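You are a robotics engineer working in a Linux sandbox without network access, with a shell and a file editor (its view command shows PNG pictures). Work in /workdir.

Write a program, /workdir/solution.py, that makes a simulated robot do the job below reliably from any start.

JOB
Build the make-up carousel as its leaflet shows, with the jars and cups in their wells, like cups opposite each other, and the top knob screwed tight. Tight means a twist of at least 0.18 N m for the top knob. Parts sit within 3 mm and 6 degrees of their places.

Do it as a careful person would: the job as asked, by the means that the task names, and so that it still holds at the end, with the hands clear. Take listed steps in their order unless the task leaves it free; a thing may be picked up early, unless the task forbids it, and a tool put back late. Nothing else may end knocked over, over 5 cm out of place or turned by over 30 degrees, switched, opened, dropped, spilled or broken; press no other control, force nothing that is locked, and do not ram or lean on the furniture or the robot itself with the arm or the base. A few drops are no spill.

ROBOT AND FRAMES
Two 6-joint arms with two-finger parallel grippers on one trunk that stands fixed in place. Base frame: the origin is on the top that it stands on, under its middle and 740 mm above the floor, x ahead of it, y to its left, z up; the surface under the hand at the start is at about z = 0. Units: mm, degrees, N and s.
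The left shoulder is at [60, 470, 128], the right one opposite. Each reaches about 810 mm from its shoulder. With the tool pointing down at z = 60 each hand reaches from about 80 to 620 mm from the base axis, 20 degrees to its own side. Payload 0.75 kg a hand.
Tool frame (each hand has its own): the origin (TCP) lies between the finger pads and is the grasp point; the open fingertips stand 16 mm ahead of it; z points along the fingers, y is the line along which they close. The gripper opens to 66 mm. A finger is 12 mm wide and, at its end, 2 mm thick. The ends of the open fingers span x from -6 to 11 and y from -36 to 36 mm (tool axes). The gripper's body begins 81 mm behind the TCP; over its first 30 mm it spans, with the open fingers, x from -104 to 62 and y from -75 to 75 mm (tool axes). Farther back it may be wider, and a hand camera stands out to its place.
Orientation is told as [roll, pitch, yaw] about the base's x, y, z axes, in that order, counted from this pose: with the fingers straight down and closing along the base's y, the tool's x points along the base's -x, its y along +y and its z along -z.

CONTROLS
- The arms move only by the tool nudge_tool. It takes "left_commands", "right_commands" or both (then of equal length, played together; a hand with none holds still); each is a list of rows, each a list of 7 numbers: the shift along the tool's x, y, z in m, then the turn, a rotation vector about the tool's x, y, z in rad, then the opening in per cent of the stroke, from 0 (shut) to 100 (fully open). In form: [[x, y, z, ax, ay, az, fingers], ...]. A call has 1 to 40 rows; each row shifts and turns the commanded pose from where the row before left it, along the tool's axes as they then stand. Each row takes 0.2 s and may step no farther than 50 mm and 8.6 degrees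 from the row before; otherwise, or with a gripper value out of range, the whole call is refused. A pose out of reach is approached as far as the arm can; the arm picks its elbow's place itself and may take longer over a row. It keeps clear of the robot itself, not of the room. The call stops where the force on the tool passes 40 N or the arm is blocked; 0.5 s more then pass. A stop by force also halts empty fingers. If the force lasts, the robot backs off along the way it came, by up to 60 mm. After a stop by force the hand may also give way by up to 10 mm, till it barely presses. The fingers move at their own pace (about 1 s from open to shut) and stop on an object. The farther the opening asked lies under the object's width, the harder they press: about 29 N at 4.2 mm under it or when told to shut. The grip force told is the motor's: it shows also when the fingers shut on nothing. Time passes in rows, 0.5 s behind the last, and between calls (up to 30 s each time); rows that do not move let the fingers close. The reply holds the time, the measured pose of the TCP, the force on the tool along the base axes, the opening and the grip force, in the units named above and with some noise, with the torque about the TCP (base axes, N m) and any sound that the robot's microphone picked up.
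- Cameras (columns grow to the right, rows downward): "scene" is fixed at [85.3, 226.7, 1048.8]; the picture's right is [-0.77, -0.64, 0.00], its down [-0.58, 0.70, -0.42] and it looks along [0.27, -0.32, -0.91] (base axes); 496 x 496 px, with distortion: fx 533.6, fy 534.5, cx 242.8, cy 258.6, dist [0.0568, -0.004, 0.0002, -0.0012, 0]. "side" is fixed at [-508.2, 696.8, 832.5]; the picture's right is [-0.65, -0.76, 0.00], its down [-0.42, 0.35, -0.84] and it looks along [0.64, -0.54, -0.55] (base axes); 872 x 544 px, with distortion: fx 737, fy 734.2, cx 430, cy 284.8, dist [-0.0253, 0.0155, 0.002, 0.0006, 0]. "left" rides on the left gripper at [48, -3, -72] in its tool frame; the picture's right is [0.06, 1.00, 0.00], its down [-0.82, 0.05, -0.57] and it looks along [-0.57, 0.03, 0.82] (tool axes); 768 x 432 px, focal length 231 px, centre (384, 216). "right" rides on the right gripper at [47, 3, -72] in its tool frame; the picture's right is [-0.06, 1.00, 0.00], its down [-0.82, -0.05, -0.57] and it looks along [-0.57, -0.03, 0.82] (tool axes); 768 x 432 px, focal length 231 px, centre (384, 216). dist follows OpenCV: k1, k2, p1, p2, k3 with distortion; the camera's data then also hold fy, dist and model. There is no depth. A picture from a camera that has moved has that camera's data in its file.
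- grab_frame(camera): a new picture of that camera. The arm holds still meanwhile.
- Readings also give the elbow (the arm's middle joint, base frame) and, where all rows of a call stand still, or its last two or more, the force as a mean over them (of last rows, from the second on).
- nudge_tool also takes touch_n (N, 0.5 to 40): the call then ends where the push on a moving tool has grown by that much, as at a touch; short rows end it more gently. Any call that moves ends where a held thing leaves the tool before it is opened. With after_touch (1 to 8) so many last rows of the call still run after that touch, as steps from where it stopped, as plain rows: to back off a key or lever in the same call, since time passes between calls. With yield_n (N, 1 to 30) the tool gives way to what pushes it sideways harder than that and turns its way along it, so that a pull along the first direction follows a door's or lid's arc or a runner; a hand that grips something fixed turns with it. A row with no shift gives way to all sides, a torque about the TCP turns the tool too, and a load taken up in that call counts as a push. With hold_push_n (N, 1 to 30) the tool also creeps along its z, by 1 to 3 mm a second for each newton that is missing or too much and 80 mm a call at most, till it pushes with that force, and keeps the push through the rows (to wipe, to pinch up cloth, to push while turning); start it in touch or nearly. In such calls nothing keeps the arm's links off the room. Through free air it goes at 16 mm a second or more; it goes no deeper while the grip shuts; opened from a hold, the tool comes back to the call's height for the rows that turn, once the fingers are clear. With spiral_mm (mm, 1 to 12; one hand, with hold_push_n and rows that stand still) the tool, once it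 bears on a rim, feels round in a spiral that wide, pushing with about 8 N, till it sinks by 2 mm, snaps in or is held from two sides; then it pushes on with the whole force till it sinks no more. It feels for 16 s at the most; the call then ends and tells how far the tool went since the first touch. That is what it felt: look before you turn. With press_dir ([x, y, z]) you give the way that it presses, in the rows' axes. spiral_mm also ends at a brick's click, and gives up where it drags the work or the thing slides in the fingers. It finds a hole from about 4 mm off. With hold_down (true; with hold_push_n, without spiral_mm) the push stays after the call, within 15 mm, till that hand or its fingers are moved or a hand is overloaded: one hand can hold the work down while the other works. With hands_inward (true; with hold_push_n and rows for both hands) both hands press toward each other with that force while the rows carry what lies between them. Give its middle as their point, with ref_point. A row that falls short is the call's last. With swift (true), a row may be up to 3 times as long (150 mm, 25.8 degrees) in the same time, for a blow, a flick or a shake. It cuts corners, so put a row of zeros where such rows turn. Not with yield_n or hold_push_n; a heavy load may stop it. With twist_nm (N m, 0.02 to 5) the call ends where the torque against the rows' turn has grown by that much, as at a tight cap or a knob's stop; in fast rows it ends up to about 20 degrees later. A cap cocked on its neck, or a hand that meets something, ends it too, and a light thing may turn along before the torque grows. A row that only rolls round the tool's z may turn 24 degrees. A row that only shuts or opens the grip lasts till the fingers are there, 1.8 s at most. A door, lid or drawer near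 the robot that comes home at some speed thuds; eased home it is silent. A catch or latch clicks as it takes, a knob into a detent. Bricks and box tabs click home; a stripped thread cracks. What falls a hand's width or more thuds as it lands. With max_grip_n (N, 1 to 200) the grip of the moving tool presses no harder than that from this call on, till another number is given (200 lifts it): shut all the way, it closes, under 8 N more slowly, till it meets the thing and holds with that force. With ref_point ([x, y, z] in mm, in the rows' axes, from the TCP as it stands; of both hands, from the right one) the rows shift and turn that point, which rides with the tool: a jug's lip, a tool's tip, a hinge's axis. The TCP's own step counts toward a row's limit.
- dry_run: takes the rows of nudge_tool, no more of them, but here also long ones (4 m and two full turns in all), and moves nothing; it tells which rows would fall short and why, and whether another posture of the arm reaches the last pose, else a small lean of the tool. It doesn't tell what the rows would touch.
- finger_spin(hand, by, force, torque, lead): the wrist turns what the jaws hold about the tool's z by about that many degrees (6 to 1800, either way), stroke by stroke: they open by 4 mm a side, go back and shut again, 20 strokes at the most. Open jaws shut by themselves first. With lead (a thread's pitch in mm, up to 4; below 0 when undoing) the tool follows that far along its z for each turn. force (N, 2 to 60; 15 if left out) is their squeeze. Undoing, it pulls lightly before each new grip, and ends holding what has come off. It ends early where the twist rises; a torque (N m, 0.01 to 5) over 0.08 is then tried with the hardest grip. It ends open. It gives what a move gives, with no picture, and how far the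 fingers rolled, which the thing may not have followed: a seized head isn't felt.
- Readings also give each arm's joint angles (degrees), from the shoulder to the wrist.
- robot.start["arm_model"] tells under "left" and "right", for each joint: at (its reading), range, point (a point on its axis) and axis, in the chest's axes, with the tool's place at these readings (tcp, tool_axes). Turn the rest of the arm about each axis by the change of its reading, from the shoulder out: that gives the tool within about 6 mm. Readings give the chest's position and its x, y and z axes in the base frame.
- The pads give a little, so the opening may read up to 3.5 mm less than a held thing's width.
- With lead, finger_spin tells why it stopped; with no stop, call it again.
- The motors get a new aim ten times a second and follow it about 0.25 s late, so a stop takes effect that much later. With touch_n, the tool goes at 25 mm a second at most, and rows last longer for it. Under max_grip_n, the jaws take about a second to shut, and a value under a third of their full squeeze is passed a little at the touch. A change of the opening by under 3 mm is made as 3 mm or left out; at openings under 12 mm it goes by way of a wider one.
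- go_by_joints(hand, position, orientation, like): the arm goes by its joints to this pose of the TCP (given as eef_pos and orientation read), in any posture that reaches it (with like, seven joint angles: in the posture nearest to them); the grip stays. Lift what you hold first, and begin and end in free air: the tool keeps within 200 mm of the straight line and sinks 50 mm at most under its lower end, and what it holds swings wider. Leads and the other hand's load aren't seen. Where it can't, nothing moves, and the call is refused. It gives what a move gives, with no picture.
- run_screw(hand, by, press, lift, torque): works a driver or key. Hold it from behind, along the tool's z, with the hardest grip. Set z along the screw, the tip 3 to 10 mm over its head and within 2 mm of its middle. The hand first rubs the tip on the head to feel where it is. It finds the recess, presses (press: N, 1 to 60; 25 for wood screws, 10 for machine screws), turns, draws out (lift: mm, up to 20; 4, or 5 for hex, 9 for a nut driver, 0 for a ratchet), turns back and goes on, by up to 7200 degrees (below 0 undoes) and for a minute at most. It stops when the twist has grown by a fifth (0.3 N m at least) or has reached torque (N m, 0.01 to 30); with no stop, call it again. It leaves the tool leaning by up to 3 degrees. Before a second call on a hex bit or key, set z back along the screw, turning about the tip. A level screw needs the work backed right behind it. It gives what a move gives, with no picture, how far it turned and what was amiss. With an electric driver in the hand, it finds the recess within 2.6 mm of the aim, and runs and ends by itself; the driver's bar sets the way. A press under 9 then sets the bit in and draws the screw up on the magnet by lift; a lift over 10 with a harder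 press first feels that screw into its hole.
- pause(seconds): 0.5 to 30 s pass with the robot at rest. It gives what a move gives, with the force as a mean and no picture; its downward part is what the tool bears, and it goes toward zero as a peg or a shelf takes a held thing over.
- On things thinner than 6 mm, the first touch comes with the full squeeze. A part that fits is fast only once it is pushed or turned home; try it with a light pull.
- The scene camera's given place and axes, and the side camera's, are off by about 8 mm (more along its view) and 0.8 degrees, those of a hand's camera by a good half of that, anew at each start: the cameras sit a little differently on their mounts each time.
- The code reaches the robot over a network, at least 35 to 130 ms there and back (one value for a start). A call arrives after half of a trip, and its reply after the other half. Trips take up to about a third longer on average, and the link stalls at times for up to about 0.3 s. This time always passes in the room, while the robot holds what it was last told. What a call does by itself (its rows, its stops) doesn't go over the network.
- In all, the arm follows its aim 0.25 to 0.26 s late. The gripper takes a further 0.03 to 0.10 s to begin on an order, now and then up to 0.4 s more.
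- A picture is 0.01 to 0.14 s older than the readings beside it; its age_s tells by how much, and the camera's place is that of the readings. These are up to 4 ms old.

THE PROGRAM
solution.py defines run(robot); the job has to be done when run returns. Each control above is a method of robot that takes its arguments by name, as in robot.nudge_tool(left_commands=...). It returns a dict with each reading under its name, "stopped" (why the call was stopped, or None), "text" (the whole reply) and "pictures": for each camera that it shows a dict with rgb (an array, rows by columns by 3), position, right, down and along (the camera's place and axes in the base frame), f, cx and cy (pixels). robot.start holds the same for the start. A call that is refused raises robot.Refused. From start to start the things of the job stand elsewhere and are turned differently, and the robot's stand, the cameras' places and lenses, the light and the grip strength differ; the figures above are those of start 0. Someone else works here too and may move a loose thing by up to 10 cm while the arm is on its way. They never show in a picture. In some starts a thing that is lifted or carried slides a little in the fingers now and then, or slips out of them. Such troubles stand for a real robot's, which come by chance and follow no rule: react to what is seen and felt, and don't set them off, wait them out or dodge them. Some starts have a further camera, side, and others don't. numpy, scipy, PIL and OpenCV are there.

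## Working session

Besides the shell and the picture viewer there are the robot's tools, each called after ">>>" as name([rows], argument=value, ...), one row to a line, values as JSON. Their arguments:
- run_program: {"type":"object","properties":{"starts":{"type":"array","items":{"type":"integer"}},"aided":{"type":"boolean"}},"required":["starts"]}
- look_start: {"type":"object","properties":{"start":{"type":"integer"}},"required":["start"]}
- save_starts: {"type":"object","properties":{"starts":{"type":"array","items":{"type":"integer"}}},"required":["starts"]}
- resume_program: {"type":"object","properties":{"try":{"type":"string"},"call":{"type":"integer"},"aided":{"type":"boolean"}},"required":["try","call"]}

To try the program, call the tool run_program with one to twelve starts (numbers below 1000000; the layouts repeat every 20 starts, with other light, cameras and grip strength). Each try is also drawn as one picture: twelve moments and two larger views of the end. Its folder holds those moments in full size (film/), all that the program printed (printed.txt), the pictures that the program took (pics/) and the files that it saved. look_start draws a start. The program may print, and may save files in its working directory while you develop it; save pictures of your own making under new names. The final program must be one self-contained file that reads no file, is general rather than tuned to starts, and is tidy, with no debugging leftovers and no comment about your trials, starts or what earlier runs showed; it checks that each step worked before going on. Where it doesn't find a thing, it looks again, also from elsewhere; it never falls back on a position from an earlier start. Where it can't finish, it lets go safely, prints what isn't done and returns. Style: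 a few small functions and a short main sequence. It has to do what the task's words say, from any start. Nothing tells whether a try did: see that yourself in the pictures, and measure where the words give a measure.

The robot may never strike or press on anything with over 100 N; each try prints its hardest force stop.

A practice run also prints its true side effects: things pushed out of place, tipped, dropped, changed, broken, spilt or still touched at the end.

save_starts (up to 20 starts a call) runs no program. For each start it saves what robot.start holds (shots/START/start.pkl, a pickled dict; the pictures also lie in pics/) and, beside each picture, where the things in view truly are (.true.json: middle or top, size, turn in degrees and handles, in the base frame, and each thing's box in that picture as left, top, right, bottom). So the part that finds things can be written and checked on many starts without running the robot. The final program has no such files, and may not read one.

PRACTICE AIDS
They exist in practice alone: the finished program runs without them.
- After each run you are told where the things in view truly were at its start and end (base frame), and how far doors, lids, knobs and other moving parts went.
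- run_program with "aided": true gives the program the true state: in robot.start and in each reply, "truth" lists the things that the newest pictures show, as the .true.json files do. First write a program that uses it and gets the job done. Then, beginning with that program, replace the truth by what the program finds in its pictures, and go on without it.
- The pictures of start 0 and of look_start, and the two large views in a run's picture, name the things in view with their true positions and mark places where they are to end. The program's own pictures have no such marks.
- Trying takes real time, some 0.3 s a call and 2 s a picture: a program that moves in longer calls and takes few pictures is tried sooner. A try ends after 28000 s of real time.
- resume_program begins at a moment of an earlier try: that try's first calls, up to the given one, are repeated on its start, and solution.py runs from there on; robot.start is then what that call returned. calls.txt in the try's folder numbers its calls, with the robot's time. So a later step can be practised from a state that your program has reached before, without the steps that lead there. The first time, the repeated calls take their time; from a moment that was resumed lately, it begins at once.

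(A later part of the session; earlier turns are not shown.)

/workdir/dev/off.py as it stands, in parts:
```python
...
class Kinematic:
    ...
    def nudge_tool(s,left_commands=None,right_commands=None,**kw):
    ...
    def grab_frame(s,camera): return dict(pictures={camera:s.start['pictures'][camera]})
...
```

View /tmp/m1.png

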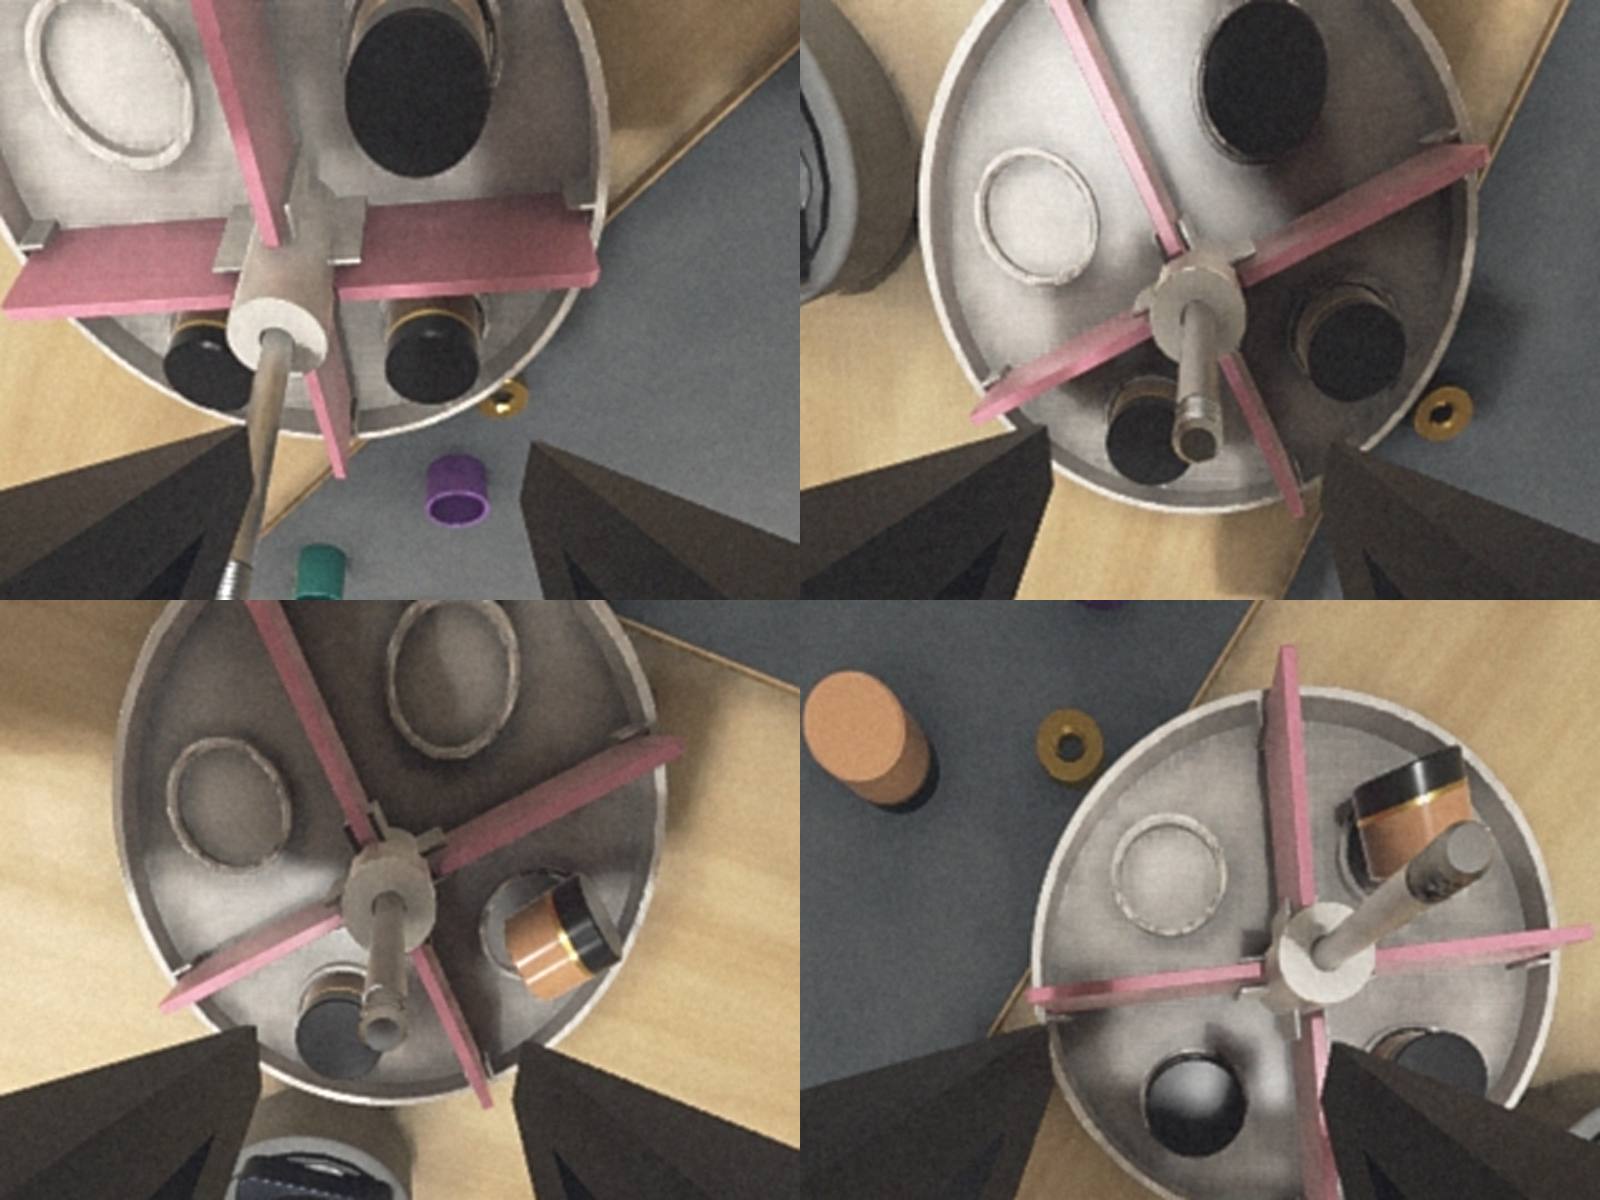

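View /tmp/m.png

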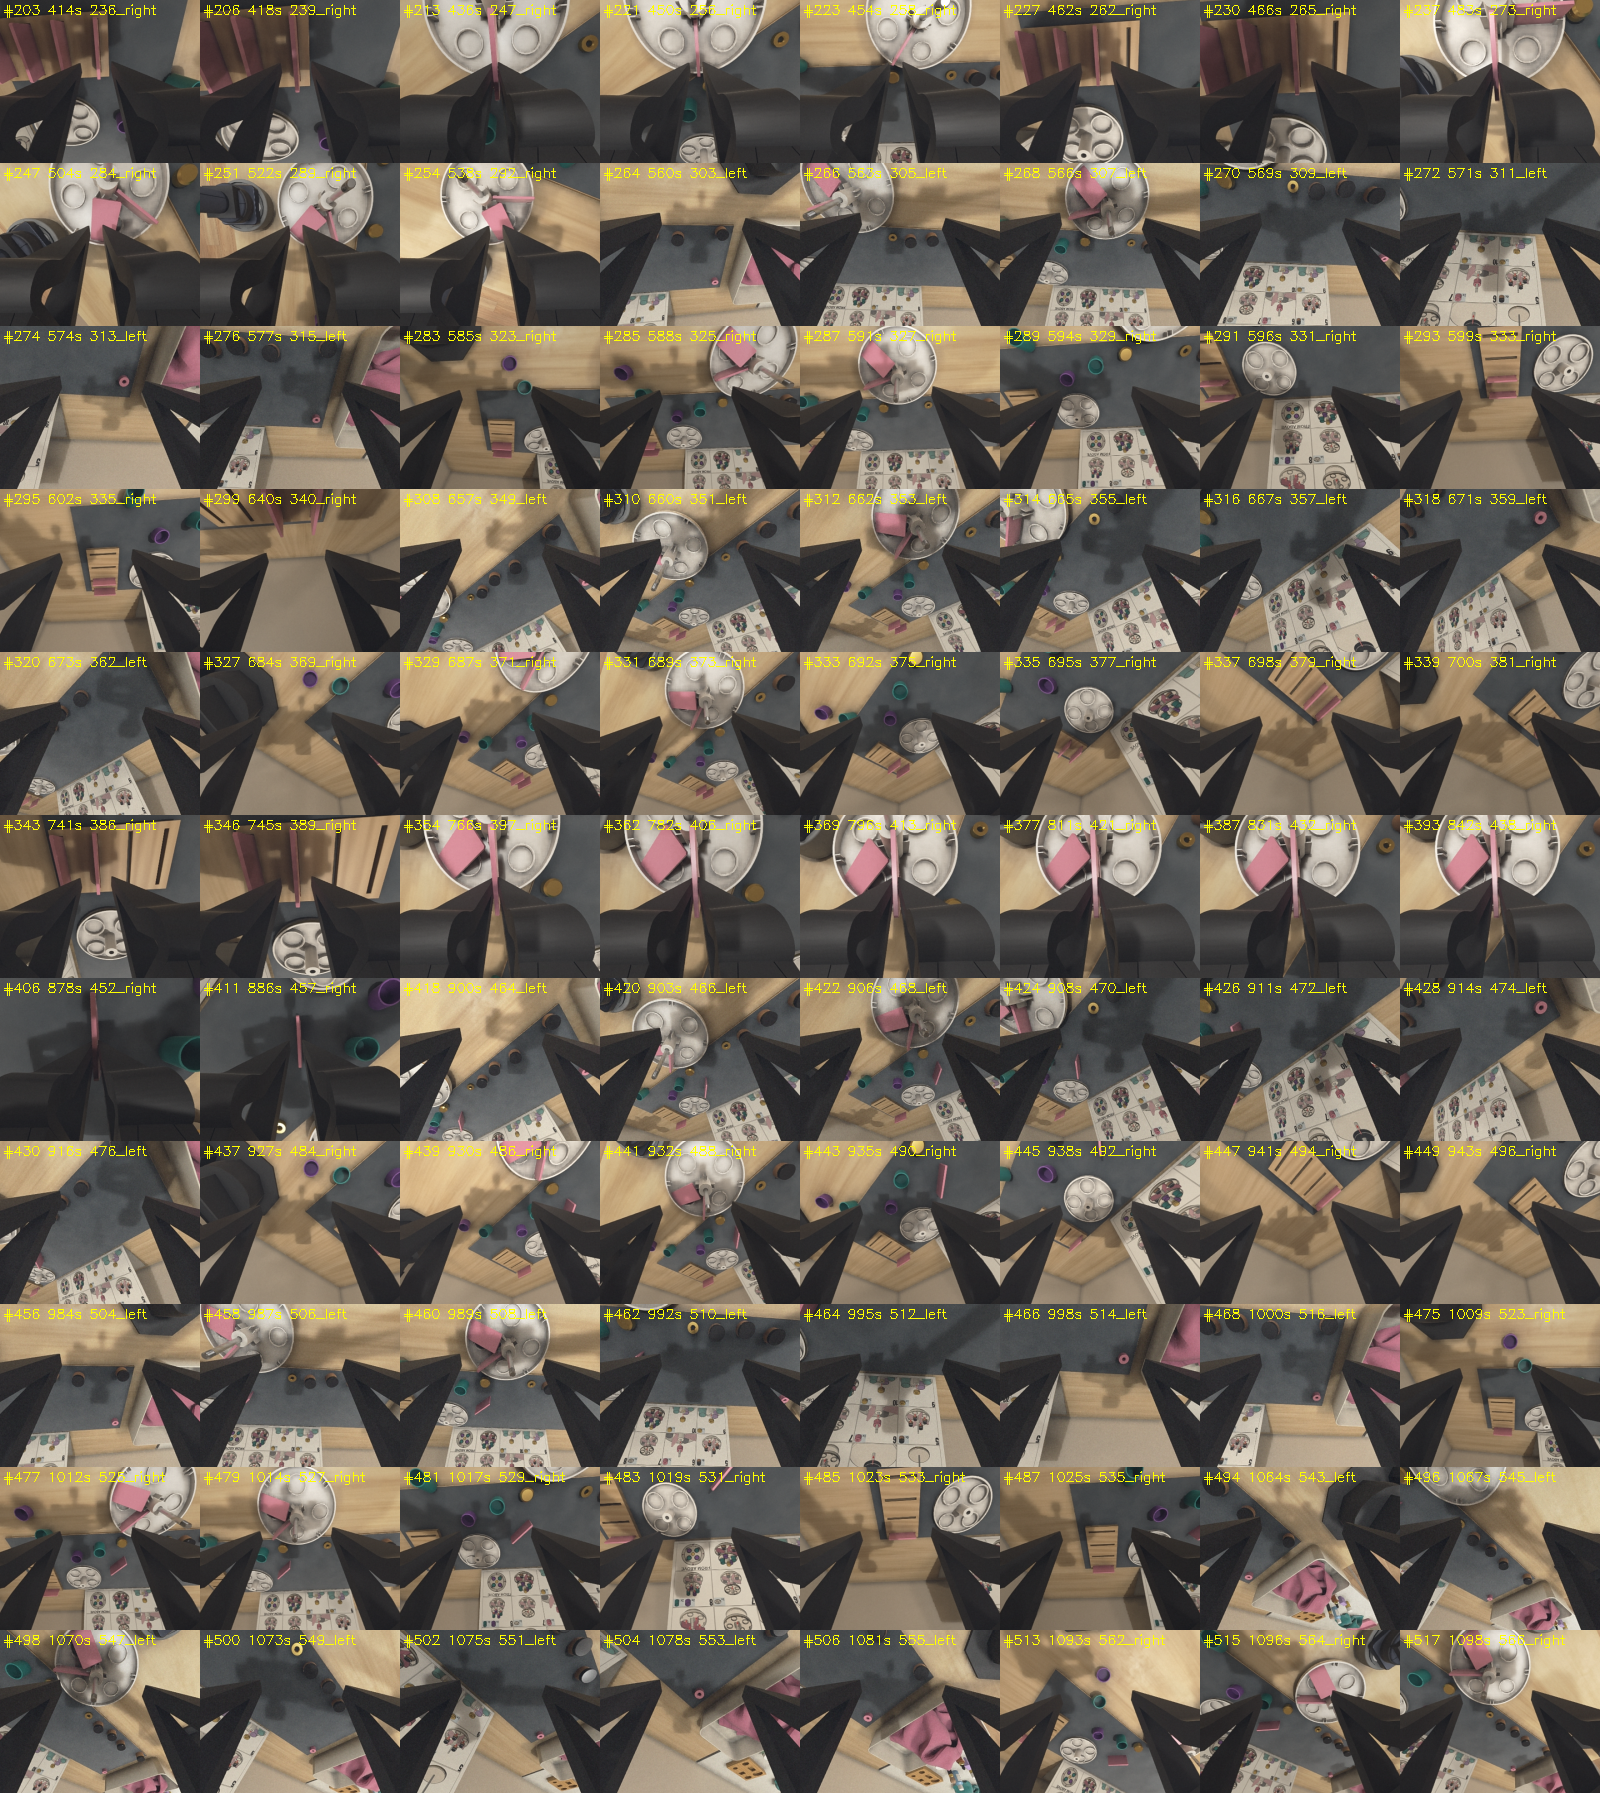

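```bash
cd /workdir; cat > solution.py <<'E'
def run(robot):
    s=robot.start
    print({k:s[k] for k in ('time','left_eef_pos','left_orientation','left_contact_force','left_ft_torque','left_grip_width')}); print(s['text'][:300])
    r=robot.grab_frame(camera='scene'); r=robot.grab_frame(camera='left')
E
```

```text
(no output)
```

>>> resume_program(try="043_start145", call=428)

```text
start 145: the program ran to its end; ended at 927 s after 2 calls; force stops 0; side effects: cz low is still touched; cz foot is still touched; picture: runs/044_start145/film.png
truly, at the start (base frame, mm): carousel foot middle [425.0, -93.0, 91.0], turned 158.0 degrees; bearing ring middle [170.0, 192.0, 5.0], turned 73.0 degrees; spacer sleeve middle [473.0, 285.0, 16.0], turned -26.0 degrees; collar middle [272.0, -23.0, 13.0], turned -90.0 degrees; large tier middle [425.0, 140.0, 39.0], turned -90.0 degrees; small tier middle [440.0, -285.0, 29.0], turned -90.0 degrees; divider middle [365.0, -435.0, 31.0], turned -90.0 degrees; powder jar middle [280.0, 45.0, 23.0], turned -90.0 degrees; tall cup middle [290.0, -215.0, 27.0], turned -90.0 degrees; divider middle [410.0, -435.0, 31.0], turned -90.0 degrees; powder jar middle [280.0, 110.0, 23.0], turned -90.0 degrees; low cup middle [299.0, -84.0, 21.0], turned -116.0 degrees; divider middle [455.0, -435.0, 31.0], turned -90.0 degrees; powder jar middle [280.0, 175.0, 23.0], turned -90.0 degrees; tall cup middle [164.0, -383.0, 19.0], turned -68.0 degrees; divider middle [500.0, -435.0, 31.0], turned -90.0 degrees
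truly, at the end (base frame, mm): carousel foot middle [158.0, 3.0, 83.0], turned 110.0 degrees; bearing ring middle [158.0, 3.0, 19.0], turned 46.0 degrees; spacer sleeve middle [473.0, 285.0, 16.0], turned -26.0 degrees; collar middle [272.0, -23.0, 13.0], turned -90.0 degrees; large tier middle [159.0, 3.0, 56.0], turned -139.0 degrees; small tier middle [440.0, -285.0, 29.0], turned -90.0 degrees; divider middle [192.0, -36.0, 48.0], turned 131.0 degrees; powder jar middle [102.0, 7.0, 43.0], turned -141.0 degrees; tall cup middle [290.0, -215.0, 27.0], turned -90.0 degrees; divider middle [197.0, 36.0, 49.0], turned -138.0 degrees; powder jar middle [157.0, -60.0, 47.0], turned -131.0 degrees; low cup middle [299.0, -84.0, 21.0], turned -116.0 degrees; divider middle [126.0, 41.0, 49.0], turned -48.0 degrees; powder jar middle [325.0, 18.0, 23.0], turned 21.0 degrees; tall cup middle [164.0, -383.0, 19.0], turned -68.0 degrees; divider middle [122.0, -30.0, 48.0], turned 42.0 degrees
{'time': 927.2, 'left_eef_pos': [155.2, 0.6, 89.7], 'left_orientation': [-0.2, 1.4, -169.4], 'left_contact_force': [0.3, -0.6, 0.9], 'left_ft_torque': [0.11, 0.04, 0.05], 'left_grip_width': 25.5}
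time: 927.2
left_eef_pos: [155.2, 0.6, 89.7]
left_orientation: [-0.2, 1.4, -169.4]
left_contact_force: [0.3, -0.6, 0.9]
left_ft_torque: [0.11, 0.04, 0.05]
left_grip_width: 25.5
left_grasp_force: 31.9
left_joint angles: [79.1, 27.2, 0.0, 77.9, -1.5, 75.1, -89.9]
left_elbow: [96.2, 282.9, 367.9]
right
```

>>> resume_program(try="043_start145", call=427)

```text
start 145: the program ran to its end; ended at 921 s after 2 calls; force stops 0; side effects: cz low is still touched; cz foot is still touched; picture: runs/045_start145/film.png
truly, at the start (base frame, mm): carousel foot middle [425.0, -93.0, 91.0], turned 158.0 degrees; bearing ring middle [170.0, 192.0, 5.0], turned 73.0 degrees; spacer sleeve middle [473.0, 285.0, 16.0], turned -26.0 degrees; collar middle [272.0, -23.0, 13.0], turned -90.0 degrees; large tier middle [425.0, 140.0, 39.0], turned -90.0 degrees; small tier middle [440.0, -285.0, 29.0], turned -90.0 degrees; divider middle [365.0, -435.0, 31.0], turned -90.0 degrees; powder jar middle [280.0, 45.0, 23.0], turned -90.0 degrees; tall cup middle [290.0, -215.0, 27.0], turned -90.0 degrees; divider middle [410.0, -435.0, 31.0], turned -90.0 degrees; powder jar middle [280.0, 110.0, 23.0], turned -90.0 degrees; low cup middle [299.0, -84.0, 21.0], turned -116.0 degrees; divider middle [455.0, -435.0, 31.0], turned -90.0 degrees; powder jar middle [280.0, 175.0, 23.0], turned -90.0 degrees; tall cup middle [164.0, -383.0, 19.0], turned -68.0 degrees; divider middle [500.0, -435.0, 31.0], turned -90.0 degrees
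truly, at the end (base frame, mm): carousel foot middle [157.0, 3.0, 83.0], turned 111.0 degrees; bearing ring middle [157.0, 4.0, 19.0], turned 47.0 degrees; spacer sleeve middle [473.0, 285.0, 16.0], turned -26.0 degrees; collar middle [272.0, -23.0, 13.0], turned -90.0 degrees; large tier middle [157.0, 2.0, 55.0], turned -48.0 degrees; small tier middle [440.0, -285.0, 29.0], turned -90.0 degrees; divider middle [193.0, 35.0, 48.0], turned -138.0 degrees; powder jar middle [154.0, -53.0, 43.0], turned -44.0 degrees; tall cup middle [290.0, -215.0, 27.0], turned -90.0 degrees; divider middle [124.0, 39.0, 48.0], turned -48.0 degrees; powder jar middle [213.0, -1.0, 43.0], turned -32.0 degrees; low cup middle [299.0, -84.0, 21.0], turned -116.0 degrees; divider middle [120.0, -31.0, 48.0], turned 42.0 degrees; powder jar middle [159.0, 58.0, 43.0], turned -101.0 degrees; tall cup middle [164.0, -383.0, 19.0], turned -68.0 degrees; divider middle [190.0, -34.0, 48.0], turned 132.0 degrees
{'time': 921.0, 'left_eef_pos': [157.6, -2.2, 90.4], 'left_orientation': [1.6, 0.2, -79.4], 'left_contact_force': [-0.4, 3.3, 0.9], 'left_ft_torque': [-0.13, 0.03, -0.03], 'left_grip_width': 25.5}
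time: 921.0
left_eef_pos: [157.6, -2.2, 90.4]
left_orientation: [1.6, 0.2, -79.4]
left_contact_force: [-0.4, 3.3, 0.9]
left_mean force: [-0.06, 2.62, 0.29]
left_ft_torque: [-0.13, 0.03, -0.03]
left_grip_width: 25.5
left_grasp_force: 31.8
left_joint angles: [79.0, 27.8, 0.0, 76.7, -1.7, 75.7, 0.0]
le
```

```bash
cd /workdir/runs; ls 044_start145/pics 044_start145/film | tail -30
```

```text
044_start145/film:
00_0s.png
01_24s.png
02_59s.png
03_106s.png
04_149s.png
05_223s.png
06_317s.png
07_401s.png
08_510s.png
09_632s.png
10_871s.png
11_927s.png

044_start145/pics:
477_scene.json
477_scene.png
478_left.json
478_left.png
```

```bash
cd /workdir; top -bn1 | head -12; grep -c "^ turn" runs/042_*/printed.txt | tr '\n' ' '; echo; for f in runs/042_*/printed.txt; do grep "^ turn\|^STEP" $f | awk '/STEP/{s=$2} /turn/{printf "%s:%s ", s, $2} END{print ""}'; done
cat > solution.py <<'E'
import numpy as np
def run(robot):
    def state():
        r=robot.grab_frame(camera='scene')
        T=r['truth']; T=T['things'] if isinstance(T,dict) else T
        return ' '.join('%s%s'%(t['name'][:3],[round(v,1) for v in t['centre']]) for t in T if t['name'] in('powder jar','large tier','carousel foot') and t['centre'][1]<150)
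    sign=1
    for i in range(12):
        r=robot.nudge_tool(left_commands=[[0,0,0,0,0,sign*np.radians(3.75),0]]*24+[[0]*7]*4); sign=-sign
        print(i,r['left_eef_pos'],r['left_orientation'],r['left_contact_force'],r['left_ft_torque'],r['stopped'],state() if i%2 else '')
E
```

```text
top - 03:54:33 up 1 day,  4:48,  0 users,  load average: 0.00, 0.00, 0.00
Tasks: 82 total, 1 running, 81 sleep, 0 d-sleep, 0 stopped, 0 zombie
%Cpu(s):  4.5 us,  0.0 sy,  0.0 ni, 90.9 id,  0.0 wa,  0.0 hi,  0.0 si,  4.5 st 
MiB Mem :   3984.7 total,   3670.4 free,    343.7 used,    189.4 buff/cache     
MiB Swap:      0.0 total,      0.0 free,      0.0 used.   3641.1 avail Mem 

  PID USER      PR  NI    VIRT    RES    SHR S  %CPU  %MEM     TIME+ COMMAND
  439 root      20   0   44804  31996   5648 S   4.9   0.8   8:48.60 python3.13
    1 root      10 -10   67752  14552   9960 S   0.0   0.4   7:43.82 process_a+
    2 root      20   0       0      0      0 S   0.0   0.0   0:00.03 kthreadd
    3 root      20   0       0      0      0 S   0.0   0.0   0:00.00 pool_work+
    4 root       0 -20       0      0      0 I   0.0   0.0   0:00.00 kworker/R+
runs/042_start124/printed.txt:4 runs/042_start125/printed.txt:5 runs/042_start126/printed.txt:5 runs/042_start127/printed.txt:4 runs/042_start128/printed.txt:4 runs/042_start129/printed.txt:3 runs/042_start130/printed.txt:3 runs/042_start131/printed.txt:4 runs/042_start132/printed.txt:4 runs/042_start133/printed.txt:4 runs/042_start134/printed.txt:5 runs/042_start135/printed.txt:3 
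5:90 6:90 9:45 10:90 
4:-45 5:-90 6:-90 9:-90 10:-90 
4:-45 5:-90 6:-90 9:-90 10:-90 
5:-90 6:-90 9:45 10:90 
4:-45 5:-90 6:-90 10:90 
5:-45 6:-90 10:-90 
5:-90 6:-90 10:-90 
5:-90 6:-90 9:45 10:90 
5:90 6:90 9:45 10:90 
5:-90 6:-90 9:45 10:90 
4:-45 5:-90 6:-90 9:-45 10:45 
5:90 6:45 10:-90 
```

>>> resume_program(try="043_start145", call=427, aided=true)

```text
start 145: the program ran to its end; ended at 996 s after 18 calls; force stops 0; side effects: cz low is still touched; picture: runs/046_start145/film.png
truly, at the start (base frame, mm): carousel foot middle [425.0, -93.0, 91.0], turned 158.0 degrees; bearing ring middle [170.0, 192.0, 5.0], turned 73.0 degrees; spacer sleeve middle [473.0, 285.0, 16.0], turned -26.0 degrees; collar middle [272.0, -23.0, 13.0], turned -90.0 degrees; large tier middle [425.0, 140.0, 39.0], turned -90.0 degrees; small tier middle [440.0, -285.0, 29.0], turned -90.0 degrees; divider middle [365.0, -435.0, 31.0], turned -90.0 degrees; powder jar middle [280.0, 45.0, 23.0], turned -90.0 degrees; tall cup middle [290.0, -215.0, 27.0], turned -90.0 degrees; divider middle [410.0, -435.0, 31.0], turned -90.0 degrees; powder jar middle [280.0, 110.0, 23.0], turned -90.0 degrees; low cup middle [299.0, -84.0, 21.0], turned -116.0 degrees; divider middle [455.0, -435.0, 31.0], turned -90.0 degrees; powder jar middle [280.0, 175.0, 23.0], turned -90.0 degrees; tall cup middle [164.0, -383.0, 19.0], turned -68.0 degrees; divider middle [500.0, -435.0, 31.0], turned -90.0 degrees
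truly, at the end (base frame, mm): carousel foot middle [159.0, 1.0, 83.0], turned 111.0 degrees; spacer sleeve middle [473.0, 285.0, 16.0], turned -26.0 degrees; collar middle [272.0, -23.0, 13.0], turned -90.0 degrees; large tier middle [158.0, 2.0, 56.0], turned -48.0 degrees; small tier middle [440.0, -285.0, 29.0], turned -90.0 degrees; divider middle [195.0, 35.0, 49.0], turned -138.0 degrees; powder jar middle [156.0, -54.0, 44.0], turned -44.0 degrees; tall cup middle [290.0, -215.0, 27.0], turned -90.0 degrees; divider middle [125.0, 39.0, 49.0], turned -48.0 degrees; powder jar middle [214.0, -2.0, 43.0], turned -32.0 degrees; low cup middle [299.0, -84.0, 21.0], turned -116.0 degrees; divider middle [121.0, -31.0, 49.0], turned 42.0 degrees; powder jar middle [161.0, 58.0, 43.0], turned -101.0 degrees; tall cup middle [164.0, -383.0, 19.0], turned -68.0 degrees; divider middle [192.0, -34.0, 49.0], turned 132.0 degrees; powder jar middle [202.0, 268.0, 15.0], turned 2.0 degrees
0 [154.7, -1.6, 90.3] [-0.5, 1.4, -169.4] [-1.4, 3.3, -0.2] [0.07, -0.01, 0.07] None 
1 [158.5, -3.0, 91.3] [1.5, 0.1, -79.6] [0.5, -0.5, 0.7] [0.05, 0.05, -0.03] None car[158.0, 1.0, 83.0] lar[157.0, 2.0, 56.0] pow[155.0, -53.0, 43.0] pow[213.0, -2.0, 43.0] pow[160.0, 57.0, 43.0]
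2 [155.1, -1.7, 90.2] [-0.5, 1.5, -169.2] [0.4, 0.7, 2.1] [0.05, 0.08, 0.02] None 
3 [158.5, -3.1, 91.0] [1.6, 0.0, -79.4] [-0.8, -0.6, 0.6] [-0.05, -0.01, -0.01] None car[158.0, 1.0, 83.0] lar[158.0, 1.0, 56.0] pow[155.0, -54.0, 43.0] pow[214.0, -2.0, 43.0] pow[160.0, 57.0, 43.0]
4 [155.3, -1.8, 90.3] [-0.5, 1.3, -169.2] [-1.7, 2.7, 0.2] [-0.05, -0.05, 0.03] None 
5 [158.7, -2.9, 90.7] [1.5, 0.0, -79.9] [-0.2, 0.0, -1.1] [-0.11, 0.01, -0.03] None car[158.0, 1.0, 83.0] lar[158.0, 2.0, 56.0] pow[155.0, -54.0, 43.0] pow[214.0, -2.0, 43.0] pow[161.0, 57.0, 43.0]
6 [155.2, -1.6, 90.3] [-0.5, 1.3, -169.2] [-1.3, 1.0, 0.4] [0.07, -0.02, 0.04] None 
7 [158.8, -3.3, 90.7] [1.5, -0.1, -79.4] [0.1, 0.0, -0.6] [0.02, 0.03, -0.02] None car[158.0, 1.0, 83.0] lar[158.0, 1.0, 56.0] pow[155.0, -54.0, 43.0] pow[214.0, -2.0, 43.0] pow[160.0, 57.0, 43.0]
8 [155.4, -2.0, 90.2] [-0.5, 1.4, -169.1] [-0.6, 1.5, 1.1] [0.07, -0.01, 0.04] None 
9 [159.0, -2.5, 90.9] [1.6, 0.0, -79.5] [-0.1, -3.0, -0.7] [0.01, -0.05, -0.04] None car[158.0, 1.0, 83.0] lar[158.0, 2.0, 56.0] pow[155.0, -53.0, 43.0] pow[214.0, -2.0, 43.0] pow[160.0, 58.0, 43.0]
10 [155.4, -1.6, 90.2] [-0.5, 1.4, -169.2] [-0.6, 1.0, 2.0] [0.1, -0.04, 0.06] None 
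11 [158.9, -2.7, 91.2] [1.6, 0.0, -79.6] [1.8, -3.5, 0.0] [0.06, 0.06, 0.0] None car[159.0, 1.0, 83.0] lar[158.0, 2.0, 56.0] pow[156.0, -54.0, 44.0] pow[214.0, -2.0, 43.0] pow[161.0, 58.0, 43.0]
```

```bash
cd /workdir/dev; wc -l src/*.py dbg.py; cat src/*.py > ../solution.py; cat src/a_geom.py src/b_arm.py
```

```text
   72 src/a_geom.py
  204 src/b_arm.py
  123 src/c_view.py
  187 src/c_wparts.py
   41 src/d_cal.py
   86 src/e_plan.py
  134 src/f_find.py
  168 src/g_bench.py
  182 src/h_handle.py
  313 src/i_job.py
  157 dbg.py
 1667 total
"""Builds the make-up carousel with two arms and their hand cameras. Units: mm, degrees, N."""
import contextlib
import functools
import itertools
import warnings

import cv2
import numpy as np
from scipy.ndimage import maximum_filter, maximum_filter1d, uniform_filter
from scipy.signal import fftconvolve
from scipy.spatial import KDTree, distance_matrix
from scipy.spatial.transform import Rotation

inv, norm = np.linalg.inv, np.linalg.norm
X, Y, _, ROLL, PITCH, YAW = np.eye(6)      # steps of a pose


class Trouble(Exception):
    """A step did not work out."""


# ---------------------------------------------------------------- poses (4 x 4 matrices)

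def frame(place=(0, 0, 0), turn=(0, 0, 0), axes=None):
    """A pose at a place, turned by a rotation vector or so as to have the given axes."""
    pose = np.eye(4)
    turn = np.radians(np.array(turn, float)) if axes is None else Rotation.from_matrix(np.transpose(axes)).as_rotvec()
    pose[:3, :3], pose[:3, 3] = cv2.Rodrigues(turn)[0], place
    return pose


def spin(angle):
    return frame(turn=(0, 0, angle))


def raised(pose, height):
    return frame((0, 0, height)) @ pose


def nudged(pose, step):
    """The pose shifted and turned about its own origin, along the base's axes."""
    return frame(pose[:3, 3] + step[:3], step[3:]) @ frame(-pose[:3, 3]) @ pose


def gap(goal, pose):
    """The step that nudges the pose onto the goal."""
    turn = Rotation.from_matrix(goal[:3, :3] @ pose[:3, :3].T).as_rotvec(degrees=True)
    return np.r_[goal[:3, 3] - pose[:3, 3], turn]


def carried(pose, points):
    return np.asarray(points, float) @ pose[:3, :3].T + pose[:3, 3]


def bearing(vector):
    return np.degrees(np.arctan2(vector[1], vector[0]))


def wrapped(angle, period=360):
    return (angle + period / 2) % period - period / 2


def tilt(pose):
    return np.degrees(np.arccos(np.clip(pose[2, 2], -1, 1)))


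DOWN = frame(turn=(0, 180, 0))


def pointing(place, yaw, lean=0):
    """A tool pose: its camera looks toward the bearing yaw, and the fingers lean that way."""
    return frame(place, (0, 0, yaw)) @ frame(turn=(0, -lean, 0)) @ DOWN


# ---------------------------------------------------------------- an arm

JOINTS = [0, 1, 3, 4, 5, 6]
STIFFNESS = np.radians([43, 265, 227, 78, 37, 10])      # N m a degree
FRICTION = np.array([.1, .15, .38, .15, .18, .16])      # degrees by which an unloaded joint trails
STRENGTH = 8        # N m; the shoulder cannot rise under more
BACKMOST = -26      # the shoulder's least angle: the elbow stays over the robot's own stand, off any wall
# What is learnt of an arm: joint offsets (6), the pose of its base (6) and that of its camera (6).
ERROR_SPREAD = np.array([1, .6, .6, 2.5, 2.5, 2.5, 4, 4, 2, .4, .4, .1, 4, 4, 8, .4, .4, .4])


class Arm:
    def __init__(self, robot, side):
        self.robot, self.side = robot, side
        start, model = robot.start, robot.start['arm_model'][side]
        chest = frame(start['chest position'], axes=start['chest axes'])
        self.zero = np.array(model['at'])[JOINTS]
        self.limits = np.array(model['range'])[JOINTS].T + [[4], [-4]]
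        self.limits[1, 4] -= 9      # a wrist bent to its limit is not where it reads
        self.pivots = carried(chest, np.array(model['point'])[JOINTS])
        self.axes = np.array(model['axis'])[JOINTS] @ chest[:3, :3].T
        self.axes /= norm(self.axes, axis=1, keepdims=True)
        self.tool = chest @ frame(model['tcp'], axes=model['tool_axes'])
        self.errors, self.bias, self.opening = np.zeros(len(ERROR_SPREAD)), np.zeros(6), 66
        self.white = np.zeros(2)        # its camera's colour cast
        self.press = 0                  # the force with which it is to bear down
        self.shunned = []               # poses at which the present step has failed
        self.read(start)
        self.hold(None)
        self.mount = inv(self.reading) @ camera_pose(start['pictures'][side])
        self.synchronise()

    def chain(self, q):
        """The tool's pose, its Jacobian (per degree) and the joints' places at these joint angles."""
        pose, axes, pivots = np.eye(4), np.zeros((6, 3)), np.zeros((6, 3))
        for j, angle in enumerate(q - self.zero):
            axes[j], pivots[j] = pose[:3, :3] @ self.axes[j], carried(pose, self.pivots[j])
            link = frame(turn=self.axes[j] * angle)
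            link[:3, 3] = self.pivots[j] - link[:3, :3] @ self.pivots[j]
            pose = pose @ link
        pose = pose @ self.tool
        return pose, np.vstack([np.radians(np.cross(axes, pose[:3, 3] - pivots).T), axes.T]), pivots

    def true_pose(self, q, errors=None):
        """Where the tool really is when the motors read q."""
        errors = self.errors if errors is None else errors
        return frame(self.pivots[0] + errors[6:9], errors[9:12]) @ frame(-self.pivots[0]) @ self.chain(q + errors[:6])[0]

    def camera(self, q, errors=None):
        errors = self.errors if errors is None else errors
        return self.true_pose(q, errors) @ self.mount @ frame(errors[12:15], errors[15:])

    def nearest(self, goal, q=None):
        """The joint angles that bring the tool nearest to the goal; its place counts before its direction."""
        if q is None:
            waist = bearing(goal[:3, 3] - self.pivots[0]) - bearing(self.pivots[4] - self.pivots[0])
            q = np.array([self.zero[0] + wrapped(waist) * self.axes[0, 2], 10, 70, 0, 90, 0])
            pose, jacobian, _ = self.chain(q)
            q[5] = gap(goal, pose)[3:] @ jacobian[3:, 5]
        weight = np.array([1, 1, 1, .4, .4, .4])
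        for _ in range(15):
            error, jacobian = gap(goal, self.true_pose(q)) * weight, self.chain(q)[1] * weight[:, None]
            for _ in range(2):
                step = np.linalg.solve(jacobian.T @ jacobian + .002 * np.eye(6), jacobian.T @ error)
                jacobian *= (q != np.where(step > 0, self.limits[1], self.limits[0]))
            if abs(step).max() < .005:
                break
            q = np.clip(q + step * min(1, 25 / abs(step).max()), *self.limits)
        return q

    def solve(self, goal, q=None):
        """The joint angles that put the tool at the goal, or None."""
        q = self.nearest(goal, q)
        return q if norm(gap(goal, self.true_pose(q))) < .3 else None

    def order(self, control, **details):
        try:
            self.read(control(**details))
        except self.robot.Refused as refusal:
            raise Trouble(f'the {self.side} arm refused: {refusal}') from None

    def read(self, reply):
        self.reply, self.width = reply, reply[self.side + '_grip_width']
        turn = Rotation.from_euler('xyz', reply[self.side + '_orientation'], degrees=True)
        self.reading = frame(reply[self.side + '_eef_pos'], turn.as_rotvec(degrees=True)) @ DOWN
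        coarse = np.array(reply[self.side + '_joint angles'])[JOINTS]
        pose, jacobian, _ = self.chain(coarse)
        self.q = coarse + np.linalg.lstsq(jacobian, gap(self.reading, pose), rcond=.005)[0]

    @property
    def pose(self):
        return self.true_pose(self.q)

    def hold(self, thing, grasp=None):
        """Notes the part in the hand, its pose in the tool's frame and where it came from.
        Stretched out under a heavy one, the shoulder is too weak to rise, so it is not asked to."""
        self.part, self.held, self.source = (thing.part, inv(self.pose) @ thing.pose, thing.pose) if thing else (None,) * 3
        self.limits[0, 1] = BACKMOST
        if thing:
            self.held[1, 3] -= carried(self.held @ grasp, PAD)[1]     # the fingers centre it
            if self.torques(self.q, self.part.weight)[1] > STRENGTH:
                self.limits[0, 1] = self.q[1]

    def torques(self, q, load):
        """What the joints bear in this posture, with this load on the tool."""
        pose, jacobian, pivots = self.chain(q)
        tcp, shoulder, elbow, wrist = pose[:3, 3], pivots[1], pivots[2], pivots[4]
        sink = np.c_[jacobian[4], -jacobian[3], np.zeros(6)] / 1000
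        weights = (8, (shoulder + elbow) / 2, 1), (5.5, (elbow + wrist) / 2, 2), (6.2, .55 * wrist + .45 * tcp, 5), (load, tcp, 5)
        return sum(weight * ((at - pivots) * sink).sum(1) * (np.arange(6) <= last) for weight, at, last in weights)

    def slack(self, q):
        """The command that holds the joints at q, and how far it may stray before they move."""
        sag = self.torques(q, (self.part.weight if self.part else 0) - self.press) / STIFFNESS
        return q - sag - self.bias, FRICTION + abs(sag) * [0, .5, 0, 0, 0, 0]

    def synchronise(self, aim=None):
        """Makes the commanded pose a known one: at the start, after a stop, and when many rows have added up."""
        self.aim = self.chain(self.slack(self.q)[0])[0] if aim is None else aim
        angles = Rotation.from_matrix((self.aim @ DOWN)[:3, :3]).as_euler('xyz', degrees=True)
        self.order(self.robot.go_by_joints, hand=self.side, position=self.aim[:3, 3].tolist(), orientation=angles.tolist(),
                   like=self.reply[self.side + '_joint angles'])

    def play(self, commands, **options):
        """Sends joint commands, one a row."""
        rows = []
        for q in commands:
            aim = self.chain(q)[0]
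            step = gap(inv(self.aim) @ aim, np.eye(4))
            rows.append([*(step[:3] / 1000).tolist(), *np.radians(step[3:]).tolist(), float(min(self.opening / .66, 100))])
            self.aim = aim
        for first in range(0, len(rows), 40):
            self.order(self.robot.nudge_tool, **{self.side + '_commands': rows[first:first + 40]}, **options)
            if self.reply['stopped']:
                reason = self.reply['stopped']
                self.synchronise()
                raise Trouble(f'the {self.side} arm was stopped: {reason}')

    def line(self, goal, pace):
        """Postures, a pace apart, that take the tool in a straight line to the goal."""
        end, origin = self.nearest(goal), self.pose[:3, 3]
        count = int(max(norm(goal[:3, 3] - origin) / pace, abs(end - self.q).max() / 8)) + 1
        postures = []
        for share in np.arange(1, count + 1) / count:
            blend = self.q + share * (end - self.q)
            way = self.true_pose(blend)
            way[:3, 3] = origin + share * (goal[:3, 3] - origin)
            postures.append(self.nearest(way, blend))
        return postures

    def follow(self, postures, dwell=3):
        """Goes through the postures, leading each joint by its friction."""
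        commands = []
        for first, last in zip([self.q] + postures, postures):
            step = gap(self.chain(last)[0], self.chain(first)[0])
            count = int(max(norm(step[:3]) / 33, norm(step[3:]) / 6, abs(last - first).max() / 9)) + 1
            for q in np.linspace(first, last, count + 1)[1:]:
                middle, band = self.slack(q)
                commands.append(middle + band * np.clip((last - first) / .1, -1, 1))
        self.play(commands + commands[-1:] * dwell + [middle])

    def move(self, goal, pace=30):
        self.follow(self.line(goal, pace))

    def arrive(self, goal):
        """Ends a free move at the goal, and learns from it how far the joints rest off their aim."""
        self.synchronise(self.aim)
        self.move(goal, 20)
        if norm(gap(goal, self.pose)[:3]) > 25:
            raise Trouble(f'the {self.side} arm does not get where it is sent')
        self.bias += .25 * np.clip(self.q - self.nearest(goal), -.4, .4)

    def settle(self, goal, within):
        """Goes to the goal, then shakes waist and wrist free of their friction till the load is right over its place."""
        self.move(goal, 6)
        point, free = self.held if self.part else frame(PAD), [0, 4]
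        aim, trim = self.nearest(goal), 0
        for attempt in range(6):
            miss = (goal @ point - self.pose @ point)[:2, 3]
            if norm(miss) < within:
                break
            levers = [(self.true_pose(self.q + change) @ point - self.pose @ point)[:2, 3] for change in np.eye(6)[free]]
            step = np.linalg.solve(np.transpose(levers), miss)
            trim += .35 * step * (attempt > 0)
            aim[free] = self.q[free] + step + trim
            middle, band = self.slack(aim)
            swing = np.zeros(6)
            swing[free] = band[free] * np.sign(step)
            self.play([middle + swing * size for size in (4, -3.2, 2.5, -2, 1.6, -1.3, 1, 0)])

    def grip(self, opening, force=200):
        """Sets the fingers to an opening in mm, pressing no harder than the force."""
        self.opening = opening
        self.play([self.slack(self.q)[0]] * 7, max_grip_n=force)

    def grips(self, width=None):
        """Whether the fingers are shut on a thing of that width, or on the held one."""
        width = width or self.part.span(inv(self.held))
        return max(width - 4, 1.2) < self.width < width + 2.5

    def look(self):
        return View(self, self.robot.grab_frame(camera=self.side)['pictures'][self.side])
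```

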